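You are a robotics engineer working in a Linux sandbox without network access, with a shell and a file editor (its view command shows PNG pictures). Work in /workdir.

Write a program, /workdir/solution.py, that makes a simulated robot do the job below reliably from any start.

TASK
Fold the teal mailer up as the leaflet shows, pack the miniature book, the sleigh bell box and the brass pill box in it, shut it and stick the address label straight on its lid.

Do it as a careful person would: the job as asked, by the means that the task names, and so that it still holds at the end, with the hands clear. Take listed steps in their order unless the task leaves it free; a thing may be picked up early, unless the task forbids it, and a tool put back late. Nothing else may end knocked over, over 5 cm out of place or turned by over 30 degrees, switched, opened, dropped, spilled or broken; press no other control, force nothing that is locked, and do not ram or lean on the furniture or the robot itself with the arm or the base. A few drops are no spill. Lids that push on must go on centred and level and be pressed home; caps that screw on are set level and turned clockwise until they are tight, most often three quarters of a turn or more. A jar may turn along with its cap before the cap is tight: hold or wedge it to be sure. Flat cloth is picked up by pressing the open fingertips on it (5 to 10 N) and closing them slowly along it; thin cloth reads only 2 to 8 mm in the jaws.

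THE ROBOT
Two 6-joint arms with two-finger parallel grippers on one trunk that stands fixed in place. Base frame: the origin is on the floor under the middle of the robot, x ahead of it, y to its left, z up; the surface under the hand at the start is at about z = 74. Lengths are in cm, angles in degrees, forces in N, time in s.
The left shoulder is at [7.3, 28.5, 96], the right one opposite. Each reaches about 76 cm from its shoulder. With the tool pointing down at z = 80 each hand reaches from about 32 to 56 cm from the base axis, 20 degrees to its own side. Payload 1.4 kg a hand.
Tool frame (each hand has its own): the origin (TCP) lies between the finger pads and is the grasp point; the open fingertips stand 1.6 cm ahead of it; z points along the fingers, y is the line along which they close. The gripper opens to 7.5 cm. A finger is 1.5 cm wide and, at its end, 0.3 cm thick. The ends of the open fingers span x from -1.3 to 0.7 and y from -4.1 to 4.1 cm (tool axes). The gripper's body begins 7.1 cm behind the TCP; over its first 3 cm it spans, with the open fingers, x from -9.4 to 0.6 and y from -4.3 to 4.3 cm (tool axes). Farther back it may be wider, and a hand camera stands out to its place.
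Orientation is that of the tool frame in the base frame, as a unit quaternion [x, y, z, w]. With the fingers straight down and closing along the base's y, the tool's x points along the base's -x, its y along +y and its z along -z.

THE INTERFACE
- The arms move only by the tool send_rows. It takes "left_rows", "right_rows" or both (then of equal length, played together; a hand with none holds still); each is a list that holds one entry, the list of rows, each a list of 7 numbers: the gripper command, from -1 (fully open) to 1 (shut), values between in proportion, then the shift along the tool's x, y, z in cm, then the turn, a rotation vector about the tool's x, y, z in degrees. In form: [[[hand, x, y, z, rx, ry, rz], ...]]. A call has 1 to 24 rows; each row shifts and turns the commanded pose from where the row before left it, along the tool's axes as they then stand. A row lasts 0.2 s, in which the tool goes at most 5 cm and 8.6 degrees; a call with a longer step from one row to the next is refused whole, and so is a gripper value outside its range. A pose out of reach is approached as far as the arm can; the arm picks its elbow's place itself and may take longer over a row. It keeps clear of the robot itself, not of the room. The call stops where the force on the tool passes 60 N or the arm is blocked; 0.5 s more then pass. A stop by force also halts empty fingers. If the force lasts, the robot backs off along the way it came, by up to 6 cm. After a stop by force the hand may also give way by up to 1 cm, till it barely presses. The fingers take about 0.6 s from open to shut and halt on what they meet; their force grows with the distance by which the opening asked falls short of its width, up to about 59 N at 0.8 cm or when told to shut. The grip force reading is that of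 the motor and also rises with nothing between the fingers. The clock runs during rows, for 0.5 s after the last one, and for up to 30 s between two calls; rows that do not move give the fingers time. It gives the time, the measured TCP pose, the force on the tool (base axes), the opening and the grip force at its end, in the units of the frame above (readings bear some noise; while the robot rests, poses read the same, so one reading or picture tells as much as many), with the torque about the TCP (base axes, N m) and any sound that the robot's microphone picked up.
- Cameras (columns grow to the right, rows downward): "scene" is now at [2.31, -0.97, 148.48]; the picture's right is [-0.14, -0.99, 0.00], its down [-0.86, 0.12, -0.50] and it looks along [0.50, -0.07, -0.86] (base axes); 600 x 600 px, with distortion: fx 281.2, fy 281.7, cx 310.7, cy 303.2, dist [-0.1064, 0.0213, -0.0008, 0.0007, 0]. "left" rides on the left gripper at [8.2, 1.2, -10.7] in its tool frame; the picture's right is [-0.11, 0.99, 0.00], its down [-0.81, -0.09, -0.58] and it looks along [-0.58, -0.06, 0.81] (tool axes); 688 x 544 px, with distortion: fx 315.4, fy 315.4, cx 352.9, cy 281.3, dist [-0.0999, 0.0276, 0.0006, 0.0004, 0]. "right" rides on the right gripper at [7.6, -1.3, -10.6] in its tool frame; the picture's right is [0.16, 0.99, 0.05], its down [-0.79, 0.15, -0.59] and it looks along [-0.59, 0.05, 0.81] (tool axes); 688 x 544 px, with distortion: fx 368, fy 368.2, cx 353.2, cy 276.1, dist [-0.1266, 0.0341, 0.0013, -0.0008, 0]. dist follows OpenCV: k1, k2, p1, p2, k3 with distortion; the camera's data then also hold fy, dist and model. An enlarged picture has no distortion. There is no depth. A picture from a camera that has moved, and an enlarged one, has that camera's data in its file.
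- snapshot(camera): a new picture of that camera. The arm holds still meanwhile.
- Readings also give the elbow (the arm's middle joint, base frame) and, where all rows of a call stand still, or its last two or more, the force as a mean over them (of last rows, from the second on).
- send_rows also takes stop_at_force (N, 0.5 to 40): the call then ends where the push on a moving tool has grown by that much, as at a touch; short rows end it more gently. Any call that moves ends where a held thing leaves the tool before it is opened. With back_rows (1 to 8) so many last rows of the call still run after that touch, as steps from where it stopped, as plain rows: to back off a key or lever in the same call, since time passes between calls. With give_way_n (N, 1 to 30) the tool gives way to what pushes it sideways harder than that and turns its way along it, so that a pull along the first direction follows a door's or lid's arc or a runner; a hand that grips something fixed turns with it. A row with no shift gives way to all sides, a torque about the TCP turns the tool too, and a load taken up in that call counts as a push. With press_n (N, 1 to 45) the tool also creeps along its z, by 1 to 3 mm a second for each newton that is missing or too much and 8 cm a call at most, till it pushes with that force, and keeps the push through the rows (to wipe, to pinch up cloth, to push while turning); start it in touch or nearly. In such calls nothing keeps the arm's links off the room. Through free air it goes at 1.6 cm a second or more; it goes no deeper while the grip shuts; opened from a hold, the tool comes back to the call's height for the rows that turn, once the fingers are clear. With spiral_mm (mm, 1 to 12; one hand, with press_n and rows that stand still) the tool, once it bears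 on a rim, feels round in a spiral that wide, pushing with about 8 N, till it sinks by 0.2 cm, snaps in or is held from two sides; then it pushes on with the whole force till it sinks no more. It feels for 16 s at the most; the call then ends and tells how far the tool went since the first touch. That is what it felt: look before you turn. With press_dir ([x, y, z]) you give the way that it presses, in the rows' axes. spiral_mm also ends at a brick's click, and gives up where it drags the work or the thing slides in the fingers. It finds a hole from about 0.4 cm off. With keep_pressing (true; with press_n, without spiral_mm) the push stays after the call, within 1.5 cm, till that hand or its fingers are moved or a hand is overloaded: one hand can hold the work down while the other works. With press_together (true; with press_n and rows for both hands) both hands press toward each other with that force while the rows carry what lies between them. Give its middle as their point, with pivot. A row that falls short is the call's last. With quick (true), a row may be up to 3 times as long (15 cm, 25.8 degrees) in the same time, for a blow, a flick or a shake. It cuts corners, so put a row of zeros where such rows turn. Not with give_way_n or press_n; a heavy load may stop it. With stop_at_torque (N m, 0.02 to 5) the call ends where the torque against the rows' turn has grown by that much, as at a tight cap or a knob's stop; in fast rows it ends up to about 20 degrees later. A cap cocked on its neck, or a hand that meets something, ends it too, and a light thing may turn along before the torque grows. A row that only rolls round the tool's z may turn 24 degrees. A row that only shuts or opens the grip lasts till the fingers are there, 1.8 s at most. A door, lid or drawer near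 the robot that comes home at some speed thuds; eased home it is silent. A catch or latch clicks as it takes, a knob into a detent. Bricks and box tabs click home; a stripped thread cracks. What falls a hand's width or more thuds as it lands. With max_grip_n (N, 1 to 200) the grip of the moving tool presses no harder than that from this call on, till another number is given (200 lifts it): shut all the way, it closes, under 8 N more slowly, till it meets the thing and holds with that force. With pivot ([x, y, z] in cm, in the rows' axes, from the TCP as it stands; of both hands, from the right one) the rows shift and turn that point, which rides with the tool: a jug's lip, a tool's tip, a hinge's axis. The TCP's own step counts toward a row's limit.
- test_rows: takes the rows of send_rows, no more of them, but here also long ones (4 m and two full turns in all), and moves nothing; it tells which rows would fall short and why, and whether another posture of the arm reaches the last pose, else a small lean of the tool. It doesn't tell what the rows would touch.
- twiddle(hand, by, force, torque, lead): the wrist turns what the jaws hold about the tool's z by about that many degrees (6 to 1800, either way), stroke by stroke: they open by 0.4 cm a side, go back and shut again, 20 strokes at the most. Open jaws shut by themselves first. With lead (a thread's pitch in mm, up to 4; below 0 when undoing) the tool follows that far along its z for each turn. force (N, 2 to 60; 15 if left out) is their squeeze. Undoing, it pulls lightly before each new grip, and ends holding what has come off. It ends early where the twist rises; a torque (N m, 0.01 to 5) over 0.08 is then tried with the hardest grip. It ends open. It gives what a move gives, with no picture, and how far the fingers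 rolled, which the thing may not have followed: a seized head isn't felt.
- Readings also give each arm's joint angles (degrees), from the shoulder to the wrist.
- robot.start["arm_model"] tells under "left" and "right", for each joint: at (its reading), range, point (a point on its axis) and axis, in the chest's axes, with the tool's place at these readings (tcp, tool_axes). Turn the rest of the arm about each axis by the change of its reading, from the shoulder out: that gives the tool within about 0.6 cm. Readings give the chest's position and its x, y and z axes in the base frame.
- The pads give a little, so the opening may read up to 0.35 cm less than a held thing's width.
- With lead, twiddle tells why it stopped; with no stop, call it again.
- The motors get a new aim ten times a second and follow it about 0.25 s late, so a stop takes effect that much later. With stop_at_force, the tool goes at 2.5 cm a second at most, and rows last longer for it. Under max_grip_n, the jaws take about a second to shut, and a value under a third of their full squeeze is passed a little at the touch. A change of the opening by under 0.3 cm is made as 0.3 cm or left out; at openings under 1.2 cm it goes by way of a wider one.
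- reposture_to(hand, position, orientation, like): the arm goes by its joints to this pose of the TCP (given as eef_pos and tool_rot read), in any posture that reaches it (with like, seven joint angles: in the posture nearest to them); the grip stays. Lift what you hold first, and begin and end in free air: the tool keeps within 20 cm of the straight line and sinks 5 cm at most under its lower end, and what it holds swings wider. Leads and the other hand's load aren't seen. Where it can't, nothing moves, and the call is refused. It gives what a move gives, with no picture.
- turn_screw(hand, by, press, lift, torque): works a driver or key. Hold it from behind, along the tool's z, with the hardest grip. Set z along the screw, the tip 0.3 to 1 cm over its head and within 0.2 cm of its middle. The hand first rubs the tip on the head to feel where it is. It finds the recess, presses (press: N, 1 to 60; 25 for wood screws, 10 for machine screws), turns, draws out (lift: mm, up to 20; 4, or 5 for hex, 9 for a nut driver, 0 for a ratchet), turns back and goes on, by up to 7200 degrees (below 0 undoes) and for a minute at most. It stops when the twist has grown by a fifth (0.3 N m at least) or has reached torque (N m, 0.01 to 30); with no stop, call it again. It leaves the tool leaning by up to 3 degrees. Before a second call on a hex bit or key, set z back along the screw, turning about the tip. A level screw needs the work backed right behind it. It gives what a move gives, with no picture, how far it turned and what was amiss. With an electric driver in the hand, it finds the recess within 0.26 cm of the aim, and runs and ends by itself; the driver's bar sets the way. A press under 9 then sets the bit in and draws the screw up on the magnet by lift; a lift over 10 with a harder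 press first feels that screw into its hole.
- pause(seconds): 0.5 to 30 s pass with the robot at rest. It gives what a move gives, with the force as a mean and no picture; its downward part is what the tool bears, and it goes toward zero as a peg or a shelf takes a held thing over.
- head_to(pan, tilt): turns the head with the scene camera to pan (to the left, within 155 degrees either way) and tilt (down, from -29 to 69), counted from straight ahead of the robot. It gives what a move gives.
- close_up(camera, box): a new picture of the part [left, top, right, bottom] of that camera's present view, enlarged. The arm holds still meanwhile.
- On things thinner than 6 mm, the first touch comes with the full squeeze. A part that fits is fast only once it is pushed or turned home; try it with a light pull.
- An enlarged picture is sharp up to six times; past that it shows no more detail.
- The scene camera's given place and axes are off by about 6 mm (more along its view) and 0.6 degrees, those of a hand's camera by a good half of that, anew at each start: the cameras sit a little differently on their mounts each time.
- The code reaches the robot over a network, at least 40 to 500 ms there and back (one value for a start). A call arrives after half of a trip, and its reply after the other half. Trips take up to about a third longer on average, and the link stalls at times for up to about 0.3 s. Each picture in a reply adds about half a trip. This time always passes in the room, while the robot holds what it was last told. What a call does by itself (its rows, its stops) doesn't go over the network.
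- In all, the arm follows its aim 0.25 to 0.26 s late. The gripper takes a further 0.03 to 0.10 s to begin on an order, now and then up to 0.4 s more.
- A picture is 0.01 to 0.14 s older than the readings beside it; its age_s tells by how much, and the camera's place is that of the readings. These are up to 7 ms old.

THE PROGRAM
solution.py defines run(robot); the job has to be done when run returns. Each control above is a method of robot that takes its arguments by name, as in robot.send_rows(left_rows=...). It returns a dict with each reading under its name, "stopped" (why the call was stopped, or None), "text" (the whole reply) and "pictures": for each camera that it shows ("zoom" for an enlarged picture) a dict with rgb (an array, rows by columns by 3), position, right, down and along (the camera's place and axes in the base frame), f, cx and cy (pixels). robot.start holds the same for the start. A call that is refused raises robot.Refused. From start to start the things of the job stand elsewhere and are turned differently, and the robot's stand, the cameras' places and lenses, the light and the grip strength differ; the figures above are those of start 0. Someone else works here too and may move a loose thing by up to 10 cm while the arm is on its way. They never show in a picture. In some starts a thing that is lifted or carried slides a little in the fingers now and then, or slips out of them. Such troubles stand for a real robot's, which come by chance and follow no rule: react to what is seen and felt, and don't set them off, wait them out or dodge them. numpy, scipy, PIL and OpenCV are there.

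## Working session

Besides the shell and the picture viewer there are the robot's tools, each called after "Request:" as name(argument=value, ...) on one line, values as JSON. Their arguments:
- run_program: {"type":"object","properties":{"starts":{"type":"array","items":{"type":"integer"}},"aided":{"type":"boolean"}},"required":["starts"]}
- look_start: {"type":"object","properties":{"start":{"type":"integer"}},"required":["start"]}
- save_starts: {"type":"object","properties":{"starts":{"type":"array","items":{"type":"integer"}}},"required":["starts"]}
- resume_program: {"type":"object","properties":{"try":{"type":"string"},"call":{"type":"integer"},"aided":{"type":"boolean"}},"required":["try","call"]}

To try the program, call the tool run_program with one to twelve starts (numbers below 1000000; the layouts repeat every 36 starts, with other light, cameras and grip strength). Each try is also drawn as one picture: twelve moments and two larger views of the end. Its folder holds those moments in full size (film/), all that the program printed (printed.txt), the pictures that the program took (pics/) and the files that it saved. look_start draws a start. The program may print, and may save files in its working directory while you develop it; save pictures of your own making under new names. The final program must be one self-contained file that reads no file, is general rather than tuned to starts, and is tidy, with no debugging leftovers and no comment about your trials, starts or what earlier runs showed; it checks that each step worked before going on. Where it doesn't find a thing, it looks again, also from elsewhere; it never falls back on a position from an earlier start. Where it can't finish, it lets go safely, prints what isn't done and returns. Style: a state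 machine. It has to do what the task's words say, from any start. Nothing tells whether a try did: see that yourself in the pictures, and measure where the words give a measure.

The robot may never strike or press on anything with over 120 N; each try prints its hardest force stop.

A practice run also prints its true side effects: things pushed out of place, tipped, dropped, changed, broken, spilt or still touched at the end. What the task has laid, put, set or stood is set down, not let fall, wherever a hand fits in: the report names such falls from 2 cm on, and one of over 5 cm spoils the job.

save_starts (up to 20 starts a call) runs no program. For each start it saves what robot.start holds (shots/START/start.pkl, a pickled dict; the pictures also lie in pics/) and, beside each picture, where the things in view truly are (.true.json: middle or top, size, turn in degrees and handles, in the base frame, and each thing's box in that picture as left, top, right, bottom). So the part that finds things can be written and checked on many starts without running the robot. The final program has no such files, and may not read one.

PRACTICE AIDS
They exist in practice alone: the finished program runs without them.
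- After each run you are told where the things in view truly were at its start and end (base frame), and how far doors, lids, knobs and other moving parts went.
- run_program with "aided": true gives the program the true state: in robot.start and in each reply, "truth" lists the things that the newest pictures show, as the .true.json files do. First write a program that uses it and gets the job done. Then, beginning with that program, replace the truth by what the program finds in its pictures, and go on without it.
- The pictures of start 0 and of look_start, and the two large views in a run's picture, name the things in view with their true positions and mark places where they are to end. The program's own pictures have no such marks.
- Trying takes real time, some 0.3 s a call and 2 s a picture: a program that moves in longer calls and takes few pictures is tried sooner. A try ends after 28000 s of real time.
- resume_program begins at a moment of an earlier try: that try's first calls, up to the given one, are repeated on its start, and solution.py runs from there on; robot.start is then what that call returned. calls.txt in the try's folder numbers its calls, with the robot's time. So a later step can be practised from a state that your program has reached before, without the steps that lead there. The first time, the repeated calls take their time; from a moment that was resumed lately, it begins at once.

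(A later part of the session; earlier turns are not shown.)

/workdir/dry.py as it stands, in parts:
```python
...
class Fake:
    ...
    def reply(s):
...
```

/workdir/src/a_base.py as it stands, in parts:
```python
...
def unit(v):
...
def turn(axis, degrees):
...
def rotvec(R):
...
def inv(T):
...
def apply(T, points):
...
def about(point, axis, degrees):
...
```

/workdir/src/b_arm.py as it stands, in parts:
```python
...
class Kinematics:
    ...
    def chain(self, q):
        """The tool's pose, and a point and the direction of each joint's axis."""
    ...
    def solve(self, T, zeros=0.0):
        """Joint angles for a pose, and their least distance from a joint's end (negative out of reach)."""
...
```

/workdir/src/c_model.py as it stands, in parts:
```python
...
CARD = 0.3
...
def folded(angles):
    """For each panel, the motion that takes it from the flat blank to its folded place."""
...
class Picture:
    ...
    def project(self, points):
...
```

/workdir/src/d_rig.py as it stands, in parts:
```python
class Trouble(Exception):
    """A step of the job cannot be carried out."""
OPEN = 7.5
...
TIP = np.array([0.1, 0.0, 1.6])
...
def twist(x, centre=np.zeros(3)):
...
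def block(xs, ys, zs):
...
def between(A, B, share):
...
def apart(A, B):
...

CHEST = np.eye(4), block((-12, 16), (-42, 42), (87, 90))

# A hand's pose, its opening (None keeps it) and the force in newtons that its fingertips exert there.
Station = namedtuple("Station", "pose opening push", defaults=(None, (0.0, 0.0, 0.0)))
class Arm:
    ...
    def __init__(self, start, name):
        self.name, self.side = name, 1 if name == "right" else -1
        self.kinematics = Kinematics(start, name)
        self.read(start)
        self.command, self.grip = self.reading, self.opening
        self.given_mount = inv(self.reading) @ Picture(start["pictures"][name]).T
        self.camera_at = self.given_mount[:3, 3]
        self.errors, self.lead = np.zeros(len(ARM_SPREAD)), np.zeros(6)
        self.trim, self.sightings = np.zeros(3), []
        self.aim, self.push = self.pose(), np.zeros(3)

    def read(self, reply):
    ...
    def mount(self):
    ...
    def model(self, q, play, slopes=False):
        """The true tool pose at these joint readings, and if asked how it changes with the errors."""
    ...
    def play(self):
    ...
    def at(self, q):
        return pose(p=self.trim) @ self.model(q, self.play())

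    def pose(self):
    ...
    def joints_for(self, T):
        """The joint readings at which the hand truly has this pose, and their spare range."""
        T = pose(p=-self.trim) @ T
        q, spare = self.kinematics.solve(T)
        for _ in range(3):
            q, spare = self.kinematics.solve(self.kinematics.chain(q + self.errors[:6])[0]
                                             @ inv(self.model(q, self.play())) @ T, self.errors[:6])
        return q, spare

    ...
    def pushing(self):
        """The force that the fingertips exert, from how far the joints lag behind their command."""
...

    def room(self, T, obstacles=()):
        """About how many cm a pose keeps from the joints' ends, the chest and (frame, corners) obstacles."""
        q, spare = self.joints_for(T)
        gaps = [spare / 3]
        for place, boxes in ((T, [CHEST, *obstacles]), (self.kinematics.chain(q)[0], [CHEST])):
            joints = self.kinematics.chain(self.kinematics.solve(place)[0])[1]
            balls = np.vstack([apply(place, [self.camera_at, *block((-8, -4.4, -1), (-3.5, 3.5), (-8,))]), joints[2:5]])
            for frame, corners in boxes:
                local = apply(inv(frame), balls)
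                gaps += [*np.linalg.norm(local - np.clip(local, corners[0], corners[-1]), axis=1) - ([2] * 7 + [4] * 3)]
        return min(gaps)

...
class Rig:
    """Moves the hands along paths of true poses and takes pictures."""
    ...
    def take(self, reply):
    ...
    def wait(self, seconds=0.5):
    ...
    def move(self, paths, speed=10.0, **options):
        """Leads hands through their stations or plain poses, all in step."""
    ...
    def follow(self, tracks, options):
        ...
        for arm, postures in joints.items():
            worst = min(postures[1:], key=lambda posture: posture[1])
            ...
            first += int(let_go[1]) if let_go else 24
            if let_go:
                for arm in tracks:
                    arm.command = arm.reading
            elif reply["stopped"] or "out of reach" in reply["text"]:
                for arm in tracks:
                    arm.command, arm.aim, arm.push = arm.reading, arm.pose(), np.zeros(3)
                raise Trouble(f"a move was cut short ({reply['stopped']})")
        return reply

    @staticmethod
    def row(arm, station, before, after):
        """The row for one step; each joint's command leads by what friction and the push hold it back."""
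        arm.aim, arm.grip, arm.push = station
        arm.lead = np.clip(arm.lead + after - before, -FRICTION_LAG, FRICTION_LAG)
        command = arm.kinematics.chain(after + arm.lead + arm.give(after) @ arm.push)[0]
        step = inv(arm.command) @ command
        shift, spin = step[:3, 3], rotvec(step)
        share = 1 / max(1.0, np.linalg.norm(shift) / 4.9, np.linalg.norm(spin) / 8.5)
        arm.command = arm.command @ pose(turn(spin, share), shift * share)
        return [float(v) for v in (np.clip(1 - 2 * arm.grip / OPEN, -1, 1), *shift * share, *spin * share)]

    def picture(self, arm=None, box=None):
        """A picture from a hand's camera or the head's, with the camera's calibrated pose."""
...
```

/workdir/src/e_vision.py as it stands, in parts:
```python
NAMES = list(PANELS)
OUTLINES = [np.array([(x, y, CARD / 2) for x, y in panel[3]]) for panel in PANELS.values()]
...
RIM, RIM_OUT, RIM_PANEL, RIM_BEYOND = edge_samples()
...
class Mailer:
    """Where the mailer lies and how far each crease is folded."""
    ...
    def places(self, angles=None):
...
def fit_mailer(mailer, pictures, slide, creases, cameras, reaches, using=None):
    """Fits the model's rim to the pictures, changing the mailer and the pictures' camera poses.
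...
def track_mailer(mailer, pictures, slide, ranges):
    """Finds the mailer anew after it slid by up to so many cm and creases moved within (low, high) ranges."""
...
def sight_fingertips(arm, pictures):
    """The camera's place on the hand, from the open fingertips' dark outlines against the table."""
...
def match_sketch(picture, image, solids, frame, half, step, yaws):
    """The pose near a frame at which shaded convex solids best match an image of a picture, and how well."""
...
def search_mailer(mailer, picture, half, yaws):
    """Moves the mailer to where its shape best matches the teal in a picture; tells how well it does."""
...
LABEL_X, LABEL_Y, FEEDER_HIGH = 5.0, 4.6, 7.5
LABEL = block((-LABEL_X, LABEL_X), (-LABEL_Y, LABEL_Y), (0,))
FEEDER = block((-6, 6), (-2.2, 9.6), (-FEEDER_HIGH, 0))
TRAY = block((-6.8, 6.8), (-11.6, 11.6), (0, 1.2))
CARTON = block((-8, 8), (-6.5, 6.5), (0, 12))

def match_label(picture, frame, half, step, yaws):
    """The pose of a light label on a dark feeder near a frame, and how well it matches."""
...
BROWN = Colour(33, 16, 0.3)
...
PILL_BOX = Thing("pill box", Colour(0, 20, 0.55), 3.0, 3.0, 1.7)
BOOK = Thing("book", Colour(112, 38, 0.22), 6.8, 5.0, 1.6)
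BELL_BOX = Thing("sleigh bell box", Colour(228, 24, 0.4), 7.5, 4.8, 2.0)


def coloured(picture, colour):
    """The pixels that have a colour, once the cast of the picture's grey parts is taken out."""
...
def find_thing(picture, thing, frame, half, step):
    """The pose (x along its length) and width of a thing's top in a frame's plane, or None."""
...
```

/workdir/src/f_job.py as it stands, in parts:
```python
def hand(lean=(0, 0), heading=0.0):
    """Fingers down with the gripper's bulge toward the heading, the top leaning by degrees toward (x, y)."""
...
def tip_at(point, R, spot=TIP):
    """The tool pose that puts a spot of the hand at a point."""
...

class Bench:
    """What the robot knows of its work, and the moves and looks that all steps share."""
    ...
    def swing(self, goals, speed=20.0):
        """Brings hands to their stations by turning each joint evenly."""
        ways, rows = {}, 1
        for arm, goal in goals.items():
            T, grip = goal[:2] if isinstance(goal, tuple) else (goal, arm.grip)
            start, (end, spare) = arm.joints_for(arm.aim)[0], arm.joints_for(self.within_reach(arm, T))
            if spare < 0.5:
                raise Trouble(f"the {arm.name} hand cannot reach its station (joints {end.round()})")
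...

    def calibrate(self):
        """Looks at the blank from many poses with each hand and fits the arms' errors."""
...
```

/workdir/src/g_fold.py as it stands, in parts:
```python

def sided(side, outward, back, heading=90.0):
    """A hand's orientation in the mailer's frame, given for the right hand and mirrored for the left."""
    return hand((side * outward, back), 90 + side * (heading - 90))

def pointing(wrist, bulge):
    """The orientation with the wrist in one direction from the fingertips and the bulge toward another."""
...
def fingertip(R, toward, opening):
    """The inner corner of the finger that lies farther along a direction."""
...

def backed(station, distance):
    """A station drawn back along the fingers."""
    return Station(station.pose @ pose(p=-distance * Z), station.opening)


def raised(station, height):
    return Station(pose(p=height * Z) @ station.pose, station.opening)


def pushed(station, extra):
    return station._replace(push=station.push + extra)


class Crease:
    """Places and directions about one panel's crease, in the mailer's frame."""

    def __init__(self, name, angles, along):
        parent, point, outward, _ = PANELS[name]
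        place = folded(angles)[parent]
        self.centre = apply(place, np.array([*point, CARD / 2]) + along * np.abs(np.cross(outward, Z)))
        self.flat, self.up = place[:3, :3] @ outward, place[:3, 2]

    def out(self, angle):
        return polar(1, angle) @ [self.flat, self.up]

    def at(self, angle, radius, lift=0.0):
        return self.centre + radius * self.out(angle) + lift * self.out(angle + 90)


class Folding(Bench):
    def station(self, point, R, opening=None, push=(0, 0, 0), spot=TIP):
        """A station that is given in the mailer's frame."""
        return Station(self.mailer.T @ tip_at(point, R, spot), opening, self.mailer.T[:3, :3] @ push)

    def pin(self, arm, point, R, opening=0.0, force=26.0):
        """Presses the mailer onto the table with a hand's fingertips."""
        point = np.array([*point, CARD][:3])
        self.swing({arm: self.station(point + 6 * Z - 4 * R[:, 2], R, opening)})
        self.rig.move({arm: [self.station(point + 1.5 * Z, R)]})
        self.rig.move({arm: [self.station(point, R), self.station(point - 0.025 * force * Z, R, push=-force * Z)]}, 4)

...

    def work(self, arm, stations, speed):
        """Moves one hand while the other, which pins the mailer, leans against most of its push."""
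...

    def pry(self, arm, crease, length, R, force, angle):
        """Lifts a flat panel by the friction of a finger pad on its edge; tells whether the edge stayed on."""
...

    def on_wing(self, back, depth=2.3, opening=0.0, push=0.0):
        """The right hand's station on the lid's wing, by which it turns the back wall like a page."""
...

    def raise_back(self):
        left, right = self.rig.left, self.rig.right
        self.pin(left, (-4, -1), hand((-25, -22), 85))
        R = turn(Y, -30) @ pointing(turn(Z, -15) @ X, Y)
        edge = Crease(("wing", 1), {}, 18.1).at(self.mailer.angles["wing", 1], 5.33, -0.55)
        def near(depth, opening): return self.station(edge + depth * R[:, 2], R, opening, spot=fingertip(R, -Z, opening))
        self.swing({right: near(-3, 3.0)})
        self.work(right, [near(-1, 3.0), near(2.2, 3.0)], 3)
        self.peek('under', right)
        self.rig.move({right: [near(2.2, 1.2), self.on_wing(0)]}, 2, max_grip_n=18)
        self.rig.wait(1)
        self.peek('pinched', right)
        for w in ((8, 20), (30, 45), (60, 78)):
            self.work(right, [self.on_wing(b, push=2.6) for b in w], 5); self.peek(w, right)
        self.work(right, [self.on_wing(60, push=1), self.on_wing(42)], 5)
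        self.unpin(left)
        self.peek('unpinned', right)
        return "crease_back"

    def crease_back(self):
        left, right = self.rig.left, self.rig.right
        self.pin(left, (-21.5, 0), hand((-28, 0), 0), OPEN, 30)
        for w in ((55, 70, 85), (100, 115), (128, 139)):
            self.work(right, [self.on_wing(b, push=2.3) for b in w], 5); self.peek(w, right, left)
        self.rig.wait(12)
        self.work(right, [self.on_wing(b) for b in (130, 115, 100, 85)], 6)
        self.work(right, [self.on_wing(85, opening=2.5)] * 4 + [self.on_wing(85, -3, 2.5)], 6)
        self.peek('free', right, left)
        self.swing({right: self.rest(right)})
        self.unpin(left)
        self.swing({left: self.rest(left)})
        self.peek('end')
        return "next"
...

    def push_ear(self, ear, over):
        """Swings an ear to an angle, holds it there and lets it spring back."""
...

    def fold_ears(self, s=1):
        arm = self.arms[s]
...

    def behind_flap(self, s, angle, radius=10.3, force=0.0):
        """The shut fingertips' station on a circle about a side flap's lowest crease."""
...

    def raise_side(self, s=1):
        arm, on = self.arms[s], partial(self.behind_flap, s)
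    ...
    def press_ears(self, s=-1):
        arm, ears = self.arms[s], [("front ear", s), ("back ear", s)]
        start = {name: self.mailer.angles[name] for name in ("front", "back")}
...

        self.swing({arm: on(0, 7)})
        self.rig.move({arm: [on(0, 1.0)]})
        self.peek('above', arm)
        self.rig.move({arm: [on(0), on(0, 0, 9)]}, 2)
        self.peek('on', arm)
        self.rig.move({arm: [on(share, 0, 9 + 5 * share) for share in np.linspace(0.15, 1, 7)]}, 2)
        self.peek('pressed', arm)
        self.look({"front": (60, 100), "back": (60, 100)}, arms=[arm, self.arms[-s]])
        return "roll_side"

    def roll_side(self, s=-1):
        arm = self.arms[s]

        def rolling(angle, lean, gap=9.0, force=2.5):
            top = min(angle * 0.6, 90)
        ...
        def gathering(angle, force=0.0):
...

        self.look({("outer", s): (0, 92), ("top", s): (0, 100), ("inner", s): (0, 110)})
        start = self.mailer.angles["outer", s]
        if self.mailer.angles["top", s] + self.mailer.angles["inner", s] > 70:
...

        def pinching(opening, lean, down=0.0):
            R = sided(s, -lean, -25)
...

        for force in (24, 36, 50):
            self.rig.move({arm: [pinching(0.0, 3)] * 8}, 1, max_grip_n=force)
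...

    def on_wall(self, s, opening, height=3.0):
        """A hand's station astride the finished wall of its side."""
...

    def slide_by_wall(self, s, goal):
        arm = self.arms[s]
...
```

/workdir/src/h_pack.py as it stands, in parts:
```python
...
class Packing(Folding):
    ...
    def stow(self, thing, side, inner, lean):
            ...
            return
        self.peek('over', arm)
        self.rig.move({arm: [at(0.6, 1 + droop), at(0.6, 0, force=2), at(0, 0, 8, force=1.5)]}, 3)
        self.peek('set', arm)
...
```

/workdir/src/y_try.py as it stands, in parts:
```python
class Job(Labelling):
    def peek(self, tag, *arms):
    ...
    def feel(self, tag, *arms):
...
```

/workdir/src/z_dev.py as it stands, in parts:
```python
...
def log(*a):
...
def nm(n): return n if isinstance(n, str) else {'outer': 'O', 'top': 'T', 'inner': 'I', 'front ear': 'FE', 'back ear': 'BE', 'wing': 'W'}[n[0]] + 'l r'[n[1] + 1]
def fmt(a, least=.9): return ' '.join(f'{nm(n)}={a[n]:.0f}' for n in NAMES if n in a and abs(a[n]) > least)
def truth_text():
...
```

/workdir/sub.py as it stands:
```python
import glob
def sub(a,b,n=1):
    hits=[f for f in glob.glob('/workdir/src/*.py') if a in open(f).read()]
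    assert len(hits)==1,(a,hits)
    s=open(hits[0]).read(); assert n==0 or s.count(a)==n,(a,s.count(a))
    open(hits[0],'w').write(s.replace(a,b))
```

View /workdir/pics/m.png

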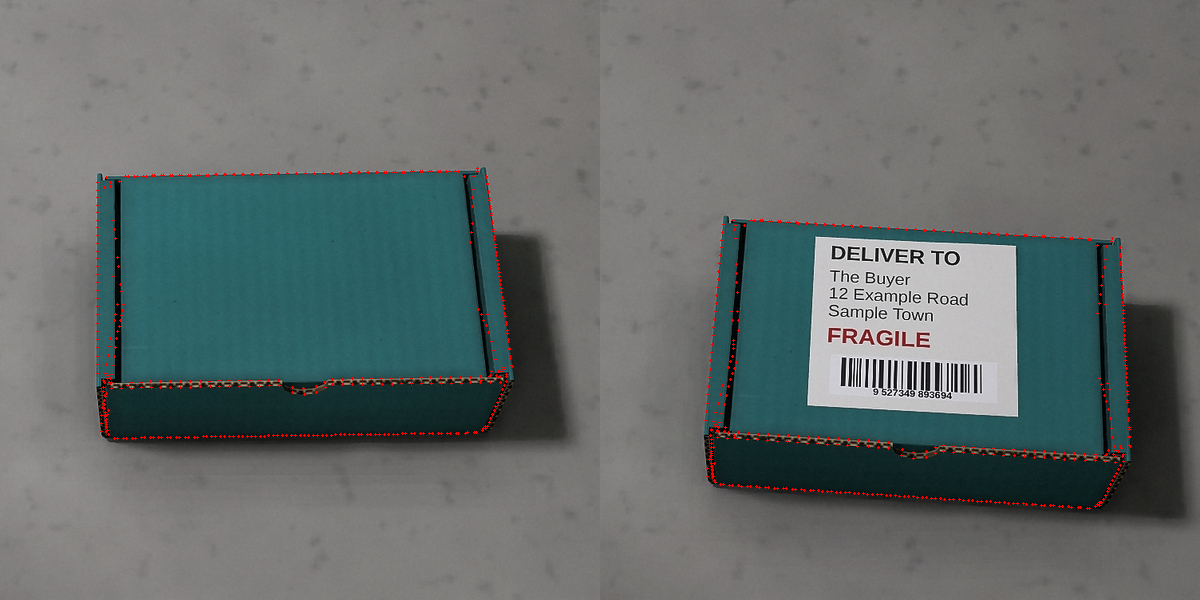

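```bash
cd /workdir && python3 - <<'E'
from sub import sub
s=open('src/d_rig.py').read()
a=s.index('    def room(self'); b=s.index('    def calibrate(self)')
s=s[:a]+'''    def gaps(self, q, opening, obstacles):
        """About how many cm a posture keeps from the joints' ends, and each part from the chest and obstacles."""
        def balls(T, joints):
            return np.vstack([joints[2:5], (joints[2] + joints[3]) / 2, apply(T, parts)])

        parts = np.vstack([self.camera_at, block((-8, -4.4, -1), (-3.5, 3.5), (-8,)),
                           *(block((x,), (-opening / 2, opening / 2), (z,)) for x, z in ((-1.5, -3), (0, 1)))])
        radii = np.repeat([4, 2, 0.6], [4, 9, 2])
        true = balls(self.at(q), self.kinematics.chain(q + self.errors[:6])[1])
        nearest = np.min([obstacles.gaps(true), CHEST.gaps(true), CHEST.gaps(balls(*self.kinematics.chain(q)[:2]))], 0)
        return np.r_[((self.kinematics.range - q[:, None]) * [-1, 1]).min() / 3, nearest - radii]

    def room(self, T, obstacles):
        """The least of those gaps at a pose, the fingers' apart."""
        q, spare = self.joints_for(T)
        return min(spare / 3, self.gaps(q, OPEN, obstacles)[:-4].min())

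    def way(self, end, opening, obstacles, speed):
        """Postures, a row apart, that lead to an end posture directly or else by the freest detour."""
        start, best = self.joints_for(self.aim)[0], None
        wanted = np.minimum(np.minimum(self.gaps(start, opening, obstacles), self.gaps(end, opening, obstacles)), 2.5)
        for first, last in DETOURS:
            marks = [start, *(self.joints_for(pose(p=shift) @ self.at(q))[0]
                              for shift, q in ((first, start), (last, end)) if np.any(shift)), end]
            postures = []
            for a, b in zip(marks, marks[1:]):
                poses = [self.at(q) for q in np.linspace(a, b, 5)]
                rows = 4 * max(max(np.divide(apart(A, B), (0.2 * speed, 7.6))) for A, B in zip(poses, poses[1:]))
                postures += [*np.linspace(a, b, max(1, math.ceil(rows)) + 1)[1:]]
            lack = max((wanted - self.gaps(q, opening, obstacles)).max() for q in postures)
            if best is None or lack < best[0] - 0.3:
                best = lack, postures
            if best[0] < 0.6:
                break
        log('way', self.name, best[0], first, last) if best[0] > .6 else 0
        return best[1]

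'''+s[b:]
s=s.replace('''CHEST = np.eye(4), block((-12, 16), (-42, 42), (87, 90))
''','''class Boxes:
    """Obstacles, each given by a frame and the corners that it bounds."""

    def __init__(self, boxes):
        self.frames = np.array([inv(frame) for frame, _ in boxes])
        self.low, self.high = (np.array([[bound(corners, 0)] for _, corners in boxes]) for bound in (np.min, np.max))

    def gaps(self, points):
        """Each point's distance from the nearest box, negative inside."""
        local = points @ self.frames[:, :3, :3].transpose(0, 2, 1) + self.frames[:, None, :3, 3]
        beyond = np.maximum(self.low - local, local - self.high)
        return (np.linalg.norm(np.maximum(beyond, 0), axis=2) + np.minimum(beyond.max(2), 0)).min(0)


CHEST = Boxes([(np.eye(4), block((-12, 16), (-42, 42), (87, 90)))])
# Shifts of the hand at the start and at the end of a swing.
DETOURS = sorted(product((0 * Z, 8 * Z, 15 * Z, 8 * X, 8 * Z - 7 * X), repeat=2), key=lambda pair: np.abs(pair).sum())
''')
s=s.replace('''        self.trim, self.sightings = np.zeros(3), []
''','''        self.sightings = []
''').replace("return pose(p=self.trim) @ self.model(q, self.play())","return self.model(q, self.play())").replace("        T = pose(p=-self.trim) @ T\n","")
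s=s.replace('''            if let_go:
                for arm in tracks:
                    arm.command = arm.reading
            elif reply["stopped"] or "out of reach" in reply["text"]:
                for arm in tracks:
                    arm.command, arm.aim, arm.push = arm.reading, arm.pose(), np.zeros(3)
                raise Trouble(f"a move was cut short ({reply['stopped']})")
        return reply
''','''            if reply["stopped"] or "out of reach" in reply["text"]:
                for arm, track in tracks.items():
                    arm.adrift = True
                    if let_go:
                        arm.command = commands[arm][int(let_go[1]) - 1]
                    else:
                        arm.command, arm.aim, arm.push = arm.reading, arm.pose(), np.zeros(3)
                if not let_go:
                    raise Trouble(f"a move was cut short ({reply['stopped'] or 'out of reach'})")

    def anchor(self, arm):
        """Gives a resting arm its commanded pose anew, since a stopped call leaves that pose in doubt."""
        self.take(self.robot.reposture_to(hand=arm.name, position=arm.command[:3, 3].tolist(),
                                          orientation=Rotation.from_matrix(arm.command[:3, :3]).as_quat().tolist()))
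        arm.adrift = False
''').replace('''            rows = {}
            for arm, track in tracks.items():
                rows[arm.name + "_rows"] = [[self.row(arm, track[k], joints[arm][k][0], joints[arm][k + 1][0])
                                             for k in range(first, min(first + 24, len(track)))]]
''','''            rows, commands = {}, {}
            for arm, track in tracks.items():
                steps, commands[arm] = zip(*(self.row(arm, track[k], joints[arm][k][0], joints[arm][k + 1][0])
                                             for k in range(first, min(first + 24, len(track)))))
                rows[arm.name + "_rows"] = [list(steps)]
''').replace("*shift * share, *spin * share)]\n","*shift * share, *spin * share)], arm.command\n").replace('"""The row for one step; each','"""The row for one step and the pose it commands; each').replace("each joint's command leads by what friction and the push hold it back","each joint leads by what friction and the push take")
s=s.replace("self.command, self.grip = self.reading, self.opening","self.command, self.grip, self.adrift = self.reading, self.opening, True")
open('src/d_rig.py','w').write(s)
s=open('src/f_job.py').read()
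s=s[:s.index('class Bench')]+'''def backed(station, distance):
    """A station drawn back along the fingers."""
    return Station(station.pose @ pose(p=-distance * Z), station.opening)


def raised(station, height):
    return Station(pose(p=height * Z) @ station.pose, station.opening)


def within_reach(arm, T, spot=TIP, spare=6.0):
    """The pose, leaned toward the shoulder about a spot of the hand as far as the joints need."""
    point = apply(T, spot)
    axis = unit(np.cross(point - arm.kinematics.base, Z))
    options = (about(point, axis, lean) @ T for lean in range(0, 60, 2))
    return next((option for option in options if arm.joints_for(option)[1] >= spare), T)


TABLE = block((-200, 200), (-200, 200), (-10, 0))
# Where a hand looks at the blank from: shift from its middle, lean and heading, as for the right hand.
VIEWS = (((0, 0, 14), (-10, -5), 20), ((-6, -6, 10), (0, 0), -20), ((-9, -10, 8), (-20, -20), -50),
         ((6, -10, 7), (-5, 10), 0), ((12, 0, 12), (-25, -10), 30), ((3, 7, 6), (-10, -25), 60),
         ((-5, 6, 10), (10, -20), 95), ((-12, 0, 6), (-25, 0), 120), ((-6, -8, 6), (15, -10), 80),
         ((-10, -3, 7), (0, -35), 10))


class Bench:
    """What the robot knows of its work, and the moves and looks that all steps share."""

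    def __init__(self, robot):
        self.rig = Rig(robot)
        self.arms = self.rig.arms
        self.scene = self.mailer = self.label = None
        self.table, self.fixtures, self.attempt = 74.0, {}, 0

    def obstacles(self, arm=None):
        """The table, the mailer, what stands around it and, for an arm, the other arm's gripper."""
        boxes = [(pose(p=self.table * Z), TABLE), *self.fixtures.values()]
        if self.mailer:
            boxes += zip(self.mailer.places(), OUTLINES)
        if arm:
            other = self.arms[-arm.side]
            boxes += [(other.aim, block((-10, 1.5), (-5.5, 5.5), (-21, -4))),
                      (other.aim, other.camera_at + block((-8, 3), (-3, 3), (-3, 3)))]
        return Boxes(boxes)

    def swing(self, goals, speed=18.0):
        """Brings hands to their stations or plain poses through free air."""
        ways = {}
        for arm, goal in goals.items():
            T, grip, _ = goal if isinstance(goal, Station) else Station(goal)
            grip = arm.grip if grip is None else grip
            end, spare = arm.joints_for(within_reach(arm, T))
            if spare < 0.5:
                raise Trouble(f"the {arm.name} hand cannot reach its station (joints {end.round()})")
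            ways[arm] = [Station(arm.at(q), grip, np.zeros(3)) for q in arm.way(end, grip, self.obstacles(arm), speed)]
        rows = max(map(len, ways.values()))
        self.rig.follow({arm: way + way[-1:] * (rows - len(way)) for arm, way in ways.items()}, {})

    def rest(self, *arms):
        """Takes hands up and aside, out of the head's view."""
        self.swing({arm: pose(hand((-15, 10 * arm.side)), (28, -47 * arm.side, 103)) for arm in arms})
        for arm in arms:
            if arm.adrift:
                log('anchor', arm.name, arm.reading[:3, 3])
                self.rig.anchor(arm)
                log('anchored', arm.reading[:3, 3])

    def overview(self):
        """An enlarged picture of the mailer from the head."""
        pixels = self.scene.project(np.vstack([*map(apply, self.mailer.places(), OUTLINES)]))
        middle, half = (pixels.min(0) + pixels.max(0)) / 2, np.ptp(pixels, axis=0).max() / 2 + 18
        return self.rig.picture(box=np.clip([*middle - half, *middle + half], 0, len(self.scene.rgb)))

    def look(self, ranges=(), slide=1.5, arms=()):
        """Measures the mailer's place and angles anew; ranges bound the creases that may have moved."""
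        T, angles, results = self.mailer.T, self.mailer.angles, []
        for lost in (False, True):
            self.mailer.T, self.mailer.angles = T, dict(angles)
            if lost:
                search_mailer(self.mailer, self.rig.picture(), 16, range(-48, 49, 8))
            pictures = [self.overview(), *map(self.rig.picture, arms)]
            expected, matched = track_mailer(self.mailer, pictures, slide, dict(ranges))
            log('LOOK', self.mailer.T[:2, 3].round(1), round(rotvec(self.mailer.T)[2], 1), fmt({k: self.mailer.angles[k] for k in ranges}, -1), f'{matched.sum()}/{expected.sum():.0f}', *[f'{nm(n)}:{b}/{a:.0f}' for n, a, b in zip(NAMES, expected, matched) if n in ranges and b < .5 * a], '| true', truth_text())
            results.append((matched.sum() - 0.2 * expected.sum(), self.mailer.T, self.mailer.angles))
            if matched.sum() >= 0.45 * expected.sum():
                return
        merit, self.mailer.T, self.mailer.angles = max(results, key=lambda result: result[0])
        if merit < 0:
            self.mailer.T, self.mailer.angles = T, angles
            raise Trouble("the mailer is lost from sight")

    def turn_head(self, pan, tilt):
        self.rig.take(self.rig.robot.head_to(pan=pan, tilt=tilt))
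        self.scene = self.rig.picture()

    def find_blank(self):
        """Finds the flat blank, and by its known shape the table's height and the head camera's aim."""
        self.rest(*self.arms.values())
        self.turn_head(*((0, 62), (20, 55), (-20, 55))[self.attempt % 3])
        mailer = Mailer(pose(p=(42, 0, self.table)))
        if search_mailer(mailer, self.scene, 32, range(0, 360, 8)) < 0.45:
            return False
        self.mailer = mailer
        view = self.overview()
        given = view.T
        expected, matched, _ = fit_mailer(mailer, [view], 3.0, {}, [(1.5, 0.7)], (2.5, 1.5, 0.8, 0.4, 0.2))
        shift = pose(p=given[:3, 3] - view.T[:3, 3])
        mailer.T = shift @ mailer.T
        log('blank', mailer.T[:3, 3], rotvec(mailer.T)[2], matched.sum(), expected.sum(), truth_text())
        if matched.sum() < 0.4 * expected.sum():
            return False
        self.table, self.rig.scene_mount = mailer.T[2, 3], inv(given) @ shift @ view.T
        return True

    def find_label(self, picture):
        """Finds the label on its feeder in a picture from the head."""
        rough, _ = match_label(picture, pose(p=(42, 28, self.table + FEEDER_HIGH)), 36, 0.4, range(-180, 1, 10))
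        self.label, match = match_label(picture, rough, 2, 0.2, [*map(sum, product(range(0, 360, 90), range(-9, 10, 3)))])
        self.fixtures["feeder"] = self.label, np.vstack([FEEDER, LABEL])
        log('label', self.label[:3, 3], rotvec(self.label)[2], match, true_of('address label'))
        return match > 0.33

    def survey(self):
        """Finds what stands around the blank: the label's feeder, the tray and the open carton."""
        if self.attempt:
            self.turn_head(*((12, 58), (-12, 58), (0, 52))[self.attempt % 3])
            self.look()
        self.scene = picture = self.rig.picture()
        brown = coloured(picture, BROWN)
        tops = [find_thing(picture, thing, pose(p=(42, -30, self.table + 2)), 34, 0.25) for thing in THINGS]
        middles = [found[0][:2, 3] for found in tops if found]
        if len(middles) < 2:
            return False
        near, matches = pose(p=(*np.mean(middles, 0), self.table)), []
        for tray in (0.94 * TRAY, TRAY, 1.07 * TRAY):
            solids = [(1.0, tray), (0.0, tray * [0.84, 0.9, 0] + 0.6 * Z)]
            T, match = match_sketch(picture, brown, solids, near, 5, 0.3, range(0, 180, 5))
            matches.append((match, (T, tray * [1, 1, 2])))
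        self.fixtures["tray"] = max(matches, key=lambda found: found[0])[1]
        T, match = match_sketch(picture, brown, [(1.0, CARTON)], pose(p=(64, 34, self.table)), 24, 0.6, range(0, 180, 15))
        if match > 0.45:
            self.fixtures["carton"] = T, CARTON
        log({k: (T[:2, 3].round(1), round(rotvec(T)[2])) for k, (T, _) in self.fixtures.items()}, match, true_of('order tray'))
        return self.find_label(picture)

    def calibrate(self, s):
        """Looks at the blank from many poses with one hand and fits that arm's errors."""
        arm, pictures, place = self.arms[s], [], self.mailer.T
        arm.sightings, arm.errors, arm.camera_at = [], 0 * arm.errors, arm.given_mount[:3, 3]
        arm.aim, obstacles = arm.pose(), self.obstacles()
        for shift, lean, heading in VIEWS:
            middle = apply(place, (0, 5, 0)) + np.multiply(shift, (1, s, 1))
            views = [within_reach(arm, pose(hand(np.multiply(lean, (1, s)), s * heading * share), middle + extra))
                     for extra in (0, 4 * X, 5 * Z, 9 * X, 5 * (X + Z + s * Y), 14 * X) for share in (1, 0.6)]
            self.swing({arm: Station(max(views, key=lambda T: min(arm.room(T, obstacles), 3)), OPEN)})
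            self.rig.wait()
            pictures.append(self.rig.picture(arm))
            reaches = (4.0, 3.0, 2.0) * (len(arm.sightings) < 2) + (1.5, 0.8, 0.4, 0.2, 0.2)
            expected, matched, spread = fit_mailer(self.mailer, pictures[-1:], 0.0, {}, [(2.0, 5.0)], reaches)
            log(arm.name, int(expected.sum()), matched.sum(), 'miss', pictures[-1].T[:3, 3] - (arm.pose() @ arm.mount())[:3, 3])
            if matched.sum() > max(80, 0.4 * expected.sum()):
                arm.sightings.append((arm.kinematics.solve(arm.reading)[0], arm.play(), pictures[-1].T, spread[3:, 3:]))
                arm.calibrate()
                arm.aim = arm.pose()
        for _ in range(3):
            arm.camera_at = sight_fingertips(arm, pictures)
            arm.calibrate()
        log(len(arm.sightings), 'camera', arm.camera_at - arm.given_mount[:3, 3], 'zeros', arm.errors[:6].round(1))
        self.rest(arm)
        self.look()
        return len(arm.sightings) >= 6 and apart(place, self.mailer.T)[0] < 0.4
'''
open('src/f_job.py','w').write(s)
sub("CARTON = block((-8, 8), (-6.5, 6.5), (0, 12))","CARTON = block((-8.5, 8.5), (-6.5, 6.5), (0, 12.5))")
sub("7.5, 4.8, 2.0)\n","7.5, 4.8, 2.0)\nTHINGS = PILL_BOX, BOOK, BELL_BOX\n")
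E
grep -h "held thing left" runs/0[3-6]*/log.txt | head -3 | cut -c1-330
```

```text
[332] TEXT ['stopped in row 1 (left hand): the held thing left the tool; the commanded pose is now the measured one']
<run_path>.Trouble: a move was cut short (stopped in row 1 (left hand): the held thing left the tool; the commanded pose is now the measured one)
[463] TEXT ['stopped in row 3 (right hand): the held thing left the tool; the commanded pose is now the measured one']
```

```bash
cd /workdir && python3 - <<'E'
from sub import sub
sub('''            rows, commands = {}, {}
            for arm, track in tracks.items():
                steps, commands[arm] = zip(*(self.row(arm, track[k], joints[arm][k][0], joints[arm][k + 1][0])
                                             for k in range(first, min(first + 24, len(track)))))
                rows[arm.name + "_rows"] = [list(steps)]
''','''            rows = {arm.name + "_rows": [[self.row(arm, track[k], joints[arm][k][0], joints[arm][k + 1][0])
                                          for k in range(first, min(first + 24, len(track)))]]
                    for arm, track in tracks.items()}
''')
sub('''                for arm, track in tracks.items():
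                    arm.adrift = True
                    if let_go:
                        arm.command = commands[arm][int(let_go[1]) - 1]
                    else:
                        arm.command, arm.aim, arm.push = arm.reading, arm.pose(), np.zeros(3)
                if not let_go:
''','''                for arm in tracks:
                    arm.command, arm.adrift = arm.reading, True
                    if not let_go:
                        arm.aim, arm.push = arm.pose(), np.zeros(3)
                if not let_go:
''')
sub("*spin * share)], arm.command\n","*spin * share)]\n")
sub("The row for one step and the pose it commands; each joint leads by what friction and the push take","The row for one step; each joint's command leads by what friction and the push hold it back")
old=open('src/g_fold.py').read()
def part(a,b): return old[old.index(a):old.index(b)]
head=part('\n\ndef sided','def backed')+part('class Crease','class Folding')
open('src/g_0hand.py','w').write(head+'''# Free space that the hands need beside the mailer, as balls (x, y, z, radius) in its frame.
ROOM_FOR_EARS = [(-24, y, 7, 4) for y in (-14, -6, 6)]
ROOM_FOR_FLAP = [(26, y, 1, 1.2) for y in (-2, 2)] + [(32, y, 7, 3) for y in (-8, 0, 8)]


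class Handling(Bench):
    """Ways to hold the mailer, to move it about and to get under its flat panels."""

    def station(self, point, R, opening=None, push=(0, 0, 0), spot=TIP):
        """A station that is given in the mailer's frame."""
        return Station(self.mailer.T @ tip_at(point, R, spot), opening, self.mailer.T[:3, :3] @ push)

    def pin(self, arm, point, R, opening=0.0, force=26.0):
        """Presses the mailer onto the table with a hand's fingertips."""
        point = np.array([*point, CARD][:3])
        for _ in range(3):
            place = self.mailer.T
            self.swing({arm: self.station(point + 6 * Z - 4 * R[:, 2], R, opening)})
            self.look(slide=1.0)
            if apart(place, self.mailer.T)[0] < 1.5:
                break
        self.rig.move({arm: [self.station(point + 1.5 * Z, R)]})
        self.rig.move({arm: [self.station(point, R), self.station(point - 0.025 * force * Z, R, push=-force * Z)]}, 4)

    def withdraw(self, *sides):
        """Takes hands to rest one after the other, first lifting one that pins the mailer."""
        for arm in map(self.arms.get, sides):
            if arm.push[2] < 0:
                self.rig.move({arm: [pose(p=shift) @ arm.aim for shift in (0.6 * Z, 2 * Z, 7 * Z - 4 * arm.aim[:3, 2])]})
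            self.rest(arm)

'''+part('    def work(','    def pry(')+'''    def pry(self, arm, crease, length, leaning, force, angle):
        """Lifts a flat panel by the friction of a finger pad on its edge; leaning gives the hand's orientation."""
        low = crease.centre * [1, 1, 0] - 0.1 * Z

        def edge(out, up, inward=0.0, down=0.0):
            return self.station(low + out * crease.flat + up * Z, R, 3.0, -inward * crease.flat - down * Z, spot)

        def lifted(a, out, share):
            push = share * thrust * (min(0.4, 0.08 + 0.025 * a) * crease.out(a + 90) - crease.out(a))
            return self.station(crease.at(a, out, -0.05), R, 3.0, push, spot)

        for lean, thrust in ((0, force), (4, 1.2 * force), (-3, 0.9 * force)):
            R = leaning(lean)
            spot, radius = fingertip(R, crease.flat, 3.0), length - 0.03 * thrust
            self.swing({arm: edge(length + 1.0, 4.0)})
            self.work(arm, [edge(length + 0.7, 0.4), edge(length + 0.6, 0, 0, 1)], 3)
            self.feel('down', arm)
            self.work(arm, [edge(length, 0, 1, 1), edge(length - 0.1, 0, 3, 2),
                            *(edge(radius, 0, thrust, down) for down in np.linspace(1.5 + 0.15 * thrust, 0, 8))], 3)
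            self.feel('pushed', arm)
            self.work(arm, [lifted(a, radius, 1) for a in (2, *np.linspace(5, angle, 5))], 0.8)
            held = -arm.pushing() @ self.mailer.T[:3, :3] @ crease.out(angle) > 0.6 * thrust
            self.peek(f'pry {held}', arm)
            self.work(arm, [lifted(0.6 * angle, length, 0.3), lifted(0.6 * angle, length + 1.5, 0)], 3)
            if held:
                return
            self.look(slide=1.0)
        raise Trouble("a panel does not come up from the table")

    def clearance(self, room):
        """A function that tells for a place by how much the mailer and the room beside it run into things."""
        places, things = np.array([*folded(self.mailer.angles).values()]), Boxes(self.fixtures.values())
        rim = [(*apply(places[k], point), 1.2) for point, k in zip(RIM[::5], RIM_PANEL[::5])]
        balls = np.array([ball for ball in rim if math.hypot(*ball[:2]) > 10] + list(room))

        def crowding(T):
            overlap = np.maximum(balls[:, 3] - things.gaps(apply(T, balls[:, :3])), 0)
            return sum(part.max(initial=0) ** 2 for part in (overlap[balls[:, 0] > 0], overlap[balls[:, 0] <= 0]))

        return crowding

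    def best_place(self, ideal, room, yaws=(0,)):
        """The place near an ideal one that leaves the most room."""
        crowding = self.clearance(room)

        def shifted(x, y, yaw):
            return twist([x, y, 0, 0, 0, yaw], ideal[:3, 3]) @ ideal

        return shifted(*min(product(range(-3, 5), range(-20, 23), yaws),
                            key=lambda move: crowding(shifted(*move)) + np.square(np.divide(move, (3, 12, 8))).sum()))

    def drag(self, goal, across, height=CARD, force=6.0):
        """Slides the mailer to a place with both hands' fingertips pressed on it, either side of its middle."""
        start = self.mailer.T
        slide, spin = (goal - start)[:3, 3], math.radians(rotvec(inv(start) @ goal)[2])
        friction = 0.3 * force / (math.hypot(*slide, 11 * spin) + 0.1)

        def on(arm, share, lift, down=0.0, pull=0.0):
            T = between(start, goal, share)
            lever = arm.side * T[:3, :3] @ across
            push = pull * friction * (slide + 11 ** 2 * spin * np.cross(Z, lever) / (lever @ lever)) - down * Z
            return Station(tip_at(T[:3, 3] + lever + (height + lift) * Z, turns[arm]), 0.0, push)

        def merit(arm, R):
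            turns[arm] = R
            return min(1.5, *(arm.room(on(arm, share, lift).pose, obstacles[share]) for share in (0, 1) for lift in (0, 7)))

        def both(steps, speed):
            self.rig.move({arm: [on(arm, *step) for step in steps] for arm in turns}, speed)

        turns, obstacles = {}, {}
        for share, self.mailer.T in ((1, goal), (0, start)):
            obstacles[share] = self.obstacles()
        for s, arm in self.arms.items():
            turns[arm] = max((turn(Z, -90) @ sided(s, *option) for option in
                              ((14, -27), (25, -15, 150), (25, -4, 165), (25, 8, 150), (20, 18, 120))), key=partial(merit, arm))
        self.swing({arm: on(arm, 0, 8) for arm in turns})
        both([(0, 1.2)], 10)
        both([(0, 0), (0, -0.25, force), *((t, -0.25, force, 1) for t in np.linspace(0, 1, 7))], 5)
        for _ in range(2):
            short = {arm: (apply(arm.aim, TIP) - apply(arm.pose(), TIP)) * [1, 1, 0] for arm in turns}
            self.rig.move({arm: [Station(arm.aim, 0.0, arm.push + 1.6 * np.clip(short[arm], -1, 1))] * 3 for arm in turns})
        both([(1, -0.25, force), (1, 1)], 3)
        both([(1, 8)], 12)
        self.mailer.T = goal
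        self.rest(*turns)
        self.look(slide=3)

    def place_blank(self, distance, tolerance):
        """Turns the blank to face the robot, stroke by stroke, and slides it to where it has room."""
        self.look()
        goal = self.best_place(pose(turn(Z, -90), (distance, 0, self.table)), ROOM_FOR_EARS + ROOM_FOR_FLAP, range(-12, 13, 3))
        log('goal', goal[:2, 3], rotvec(goal)[2])
        for _ in range(7):
            off, askew = apart(self.mailer.T, goal)
            if off < tolerance and askew < 3 * tolerance:
                return True
            step = goal
            if askew > 40:
                middle = pose(p=5 * Y)
                step = self.best_place(between(self.mailer.T @ middle, goal @ middle, 1 / math.ceil(askew / 40)) @ inv(middle), [])
            self.drag(step, between(self.mailer.T, step, 0.5)[:3, :3].T @ (-8 * Y))
        return False
''')
open('src/g_fold.py','w').write('''

class Folding(Handling):
    """The steps that turn the blank into an open box."""

    def raise_front(self):
        arm, crease, R = self.rig.right, Crease("front", {}, 2.5), hand((20, -16), 180)

        def on(a, radius, push=0.0):
            return self.station(crease.at(a, radius, -0.3 * (a > 5)), R, 0.0, push * crease.out(max(a + 90, 135)))

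        self.look({"front": (0, 100)})
        self.pin(self.rig.left, (1, 4.5), hand((-40, -3), 75))
        if self.mailer.angles["front"] < 14:
            self.pry(arm, crease, 6.24, lambda lean: hand((15, -6 - lean), 180), 10, 32)
        else:
            self.swing({arm: on(25, 9.0)})
        self.work(arm, [on(15, 8.5), on(1, 7.2), on(1, 6.3)], 4)
        self.work(arm, [on(12, 5.9, 4), on(22, 5.7, 6), *(on(a, 5.4, 6.5) for a in (35, 50, 70)),
                        *(on(a, 5.2, 5 + self.attempt) for a in (90, 105, 120, 130, 141))], 3)
        self.peek('over', arm)
        self.rig.wait(15)
        self.work(arm, [on(a, 5.0) for a in range(140, 59, -20)] + [backed(on(60, 5.0), 5)], 6)
        self.withdraw(1, -1)
        self.look({"front": (0, 110)})
        return self.mailer.angles["front"] > 68

    def lift_wing(self):
        """Bends the lid's right wing up a little, so that the fingers can take hold of it."""
        arm, wing = self.rig.right, ("wing", 1)
        self.look({"back": (0, 100), wing: (-10, 60)})
        if self.mailer.angles["back"] < 10:
            self.pin(self.rig.left, (-5, 17), hand((-25, -28), 75))
            self.pry(arm, Crease(wing, {}, 18.6), 5.33, lambda lean: hand((8 + lean, -15), 90), 7, 45)
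            self.rig.move({arm: [pose(p=4 * Z) @ arm.aim]})
            self.withdraw(-1)
            self.look({wing: (0, 60)}, arms=[arm])
        return max(self.mailer.angles["back"] + 5, self.mailer.angles[wing]) > 15

'''+part('    def on_wing(','    def raise_back')+'''    def raise_back(self):
        arm, back = self.rig.right, max(self.mailer.angles["back"], 0)
        R = turn(X, back) @ turn(Y, -np.interp(back, (0, 60), (30, 12))) @ pointing(turn(Z, np.interp(back, (20, 90), (-15, 10))) @ X, Y)
        edge = Crease(("wing", 1), self.mailer.angles, 18.1).at(self.mailer.angles["wing", 1], 5.33, -0.55 - 0.8 * (back > 10))

        def near(depth, opening):
            return self.station(edge + depth * R[:, 2], R, opening, spot=fingertip(R, turn(X, back) @ -Z, opening))

        self.pin(self.rig.left, (-4, -1), hand((-25, -22), 85))
        self.swing({arm: near(-3, 3.0)})
        self.work(arm, [near(-1, 3.0), near(2.2, 3.0)], 3)
        self.rig.move({arm: [near(2.2, 1.2), *[self.on_wing(back)] * 6]}, 2, max_grip_n=18)
        self.peek('pinched', arm)
        if arm.opening < 0.1:
            raise Trouble("the fingers miss the lid's wing")
        self.work(arm, [self.on_wing(max(angle, back), push=2.6) for angle in (8, 20, 30, 45, 60, 78)], 5)
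        self.peek(78, arm)
        self.work(arm, [self.on_wing(60, push=1), self.on_wing(max(42, back))], 5)
        self.mailer.angles.update({"back": max(42, back), ("wing", 1): 19})
        self.withdraw(-1)
        self.pin(self.rig.left, (-21.8, 0), hand((-22, 0), 0), OPEN, 30)
        self.work(arm, [self.on_wing(max(angle, back), push=2.3) for angle in (55, 70, 85, 100, 115, 128, 139)], 5)
        self.peek(139, arm)
        self.rig.wait(12)
        self.work(arm, [self.on_wing(angle) for angle in (130, 115, 100, 85)], 6)
        self.rig.move({arm: [self.on_wing(85, opening=2.5)] * 4 + [self.on_wing(85, -3, 2.5)]}, 6, max_grip_n=200)
        self.mailer.angles["back"] = 78
        self.withdraw(1, -1)
        self.look({"front": (50, 110), "back": (0, 110), ("wing", 1): (-20, 40)}, 3)
        return self.mailer.angles["back"] > 64

'''+part('    def push_ear(','    def fold_ears').replace("        self.peek('over', arm)\n","")+'''    def fold_ears(self, s):
        ears = {("front ear", s): 152, ("back ear", s): 162}
        self.pin(self.arms[-s], (-2.5 * s, -1), sided(-s, 0, -25), 5.0)
        for ear, over in ears.items():
            if self.mailer.angles[ear] < 80:
                self.push_ear(ear, over)
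                self.mailer.angles[ear] = 92
        self.withdraw(s, -s)
        self.look({"front": (50, 100), "back": (50, 100), **dict.fromkeys(ears, (0, 130))})
        return all(self.mailer.angles[ear] >= 80 for ear in ears)

'''+part('    def behind_flap(','    def raise_side')+'''    def look_at_side(self, s):
        self.look({("outer", s): (0, 92), ("top", s): (0, 100), ("inner", s): (0, 110)})

    def lift_flap(self, s):
        """Pries up a side flap's outer half and gets the fingertips under it, while the other hand pins."""
        arm, on, angles = self.arms[s], partial(self.behind_flap, s), self.mailer.angles
        if 2 * angles["outer", s] + angles["top", s] + angles["inner", s] < 20:
            self.pry(arm, Crease(("top", s), {}, 0), 6.67, lambda lean: sided(s, 10 + lean, -2), 5, 55)
        else:
            self.swing({arm: on(20, 16.5)})
        self.work(arm, [on(15, 15.5), on(2, 14.2), on(2.5, 11.8), on(10, 10.5, 1.5)], 5)
        self.work(arm, [on(angle, force=1.5) for angle in (20, 35, 50)], 4)

    def press_ears(self, s):
        """Stands the front and back walls upright by pressing down on the two ears of one side."""
'''+part('        arm, ears = self.arms[s], [("front ear", s)','        self.swing({arm: on(0, 7)})')+'''        self.swing({arm: on(0, 7)})
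        self.rig.move({arm: [on(0, 1.0)]})
        self.rig.move({arm: [on(0), *(on(share, 0, 9 + 5 * share) for share in np.linspace(0, 1, 8))]}, 2)
        self.peek('pressed', arm)
        self.look({"front": (60, 100), "back": (60, 100)}, arms=self.arms.values())
        if not all(80 < self.mailer.angles[name] < 95 for name in start):
            raise Trouble("the front and back walls do not stand upright")

    def roll_side(self, s):
        """Stands a side wall up and rolls its inner half over the ears, while the other hand holds the mailer."""
        arm = self.arms[s]

'''+part('        def rolling(','        self.look({("outer", s): (0, 92), ("top", s): (0, 100), ("inner", s): (0, 110)})\n        start =')+part('        def pinching(','        for force in (24, 36, 50)')+'''        if self.curled(s):
            start = self.mailer.angles["outer", s]
            self.swing({arm: raised(gathering(start - 25), 7)})
            self.work(arm, [gathering(start - 25), gathering(start - 5)], 6)
            self.work(arm, [gathering(angle, 2.5) for angle in np.linspace(start + 5, 89, 4)], 3)
        else:
            self.work(arm, [self.behind_flap(s, angle, force=force) for angle, force in ((60, 0), (80, 0.7), (95, 1), (108, 1.2))], 4)
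            self.work(arm, [rolling(62, 15, force=1.5)], 1.5)
            self.work(arm, [rolling(75, 14), rolling(95, 12)], 3)
        self.peek('rolling', arm)
        self.work(arm, [rolling(105, 10, 0), rolling(120, 7, 0), rolling(135, 4, 0.1), rolling(150, 1, 0.2),
                        *[rolling(162, 0, 0.3, 1.5)] * 3], 2)
        for force in (24, 36, 50):
            self.rig.move({arm: [pinching(0.0, 3)] * 8}, 1, max_grip_n=force)
            self.peek('squeezed', arm)
            if arm.opening < 1.3:
                break
        else:
            raise Trouble("a side wall does not roll over")
        self.mailer.angles.update({"front": 89, "back": 90, ("outer", s): 90, ("top", s): 90, ("inner", s): 90,
                                   ("front ear", s): 90, ("back ear", s): 90})
        self.withdraw(-s)
        self.rig.move({arm: [pinching(0.0, 6, 7)] * 6 + [pinching(0.0, 9, 7)] * 6}, 2)
        self.rig.move({arm: [pinching(1.4, 9, 7)] * 3}, 2)
        self.rig.move({arm: [pinching(1.7, 9, 4)] * 2 + [pinching(2.2, 8), self.on_wall(s, 5.0, 2.0), self.on_wall(s, 5.0, 9)]}, 5, max_grip_n=200)
        self.withdraw(s)

    def curled(self, s):
        return self.mailer.angles["top", s] + self.mailer.angles["inner", s] > 70

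    def first_side(self):
        arm = self.rig.right
        self.look({(ear, s): (70, 120) for ear in ("front ear", "back ear") for s in (-1, 1)})
        self.look_at_side(1)
        if not self.curled(1):
            self.pin(self.rig.left, (-2, -0.5), sided(-1, 20, -25))
            self.lift_flap(1)
            self.work(arm, [self.behind_flap(1, angle, force=1.5) for angle in (65, 80, 95)], 4)
            self.work(arm, [self.behind_flap(1, angle) for angle in (80, 60, 40)], 8)
            self.withdraw(-1)
        self.look({"front": (50, 100), "back": (50, 100), ("outer", 1): (0, 90), ("top", 1): (0, 100)})
        self.press_ears(-1)
        self.roll_side(1)
        return self.seat(1)

    def second_side(self):
        self.look_at_side(-1)
        self.pin(self.rig.right, (4, -0.5), sided(1, 7, -23))
        if not self.curled(-1):
            self.lift_flap(-1)
        self.roll_side(-1)
        return self.seat(-1)

    def seat(self, s):
        """Presses a rolled wall down so that its tabs go through the floor; tells whether they hold."""
        def top(along, z, force=0):
            return self.station((s * 9.25, along, z), sided(s, -3, -20, 180), 0.0, -force * Z)

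        self.look()
        self.swing({self.arms[s]: top(-0.3, 12)})
        self.rig.move({self.arms[s]: [top(-0.3, 7.4)]})
        self.rig.move({self.arms[s]: [top(-0.3, 6.5, 10)] * 3 + [top(-0.3, 6.1, 22)] * 5}, 2)
        self.rig.move({self.arms[s]: [top(-0.3, 6.7), top(-0.3, 11)]})
        self.withdraw(s)
        self.look_at_side(s)
        log('clicks', self.rig.clicks)
        angles = self.mailer.angles
        if self.rig.clicks < 2 and (angles["outer", s] < 82 or angles["top", s] + angles["inner", s] < 170):
            return False
        angles.update({("outer", s): 90, ("top", s): 93, ("inner", s): 86})
        return True

'''+part('    def on_wall(','    def slide_by_wall')+'''    def slide_box(self, ideal, room):
        """Takes the box by its right wall and slides it, facing the robot, to where it has room."""
        arm, goal = self.rig.right, self.best_place(pose(turn(Z, -90), (*ideal, self.table)), room, range(-9, 10, 3))
        log('goal', goal[:2, 3], rotvec(goal)[2])
        self.look()
        if np.divide(apart(self.mailer.T, goal), (1.5, 4)).max() > 1:
            self.swing({arm: self.on_wall(1, 5.0, 11)})
            self.rig.move({arm: [self.on_wall(1, 5.0)]}, 6)
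            self.rig.move({arm: [self.on_wall(1, 0.0)] * 8}, max_grip_n=22)
            self.mailer.T = goal
            self.rig.move({arm: [self.on_wall(1, 0.0)] * 4}, 5)
            self.rig.move({arm: [self.on_wall(1, 5.0)] * 5 + [self.on_wall(1, 5.0, 11)]}, max_grip_n=200)
            self.withdraw(1)
            self.look()
        return np.divide(apart(self.mailer.T, goal), (2.5, 7)).max() < 1
''')
E
cat src/h_pack.py | sed -n 1,8p
```

```text
IN_VIEW = np.array([2.0, 0.0, 8.0])


class Packing(Folding):
    def spot(self, thing):
        """Where the head sees a thing's top, in the box or on the table; None if it does not."""
```

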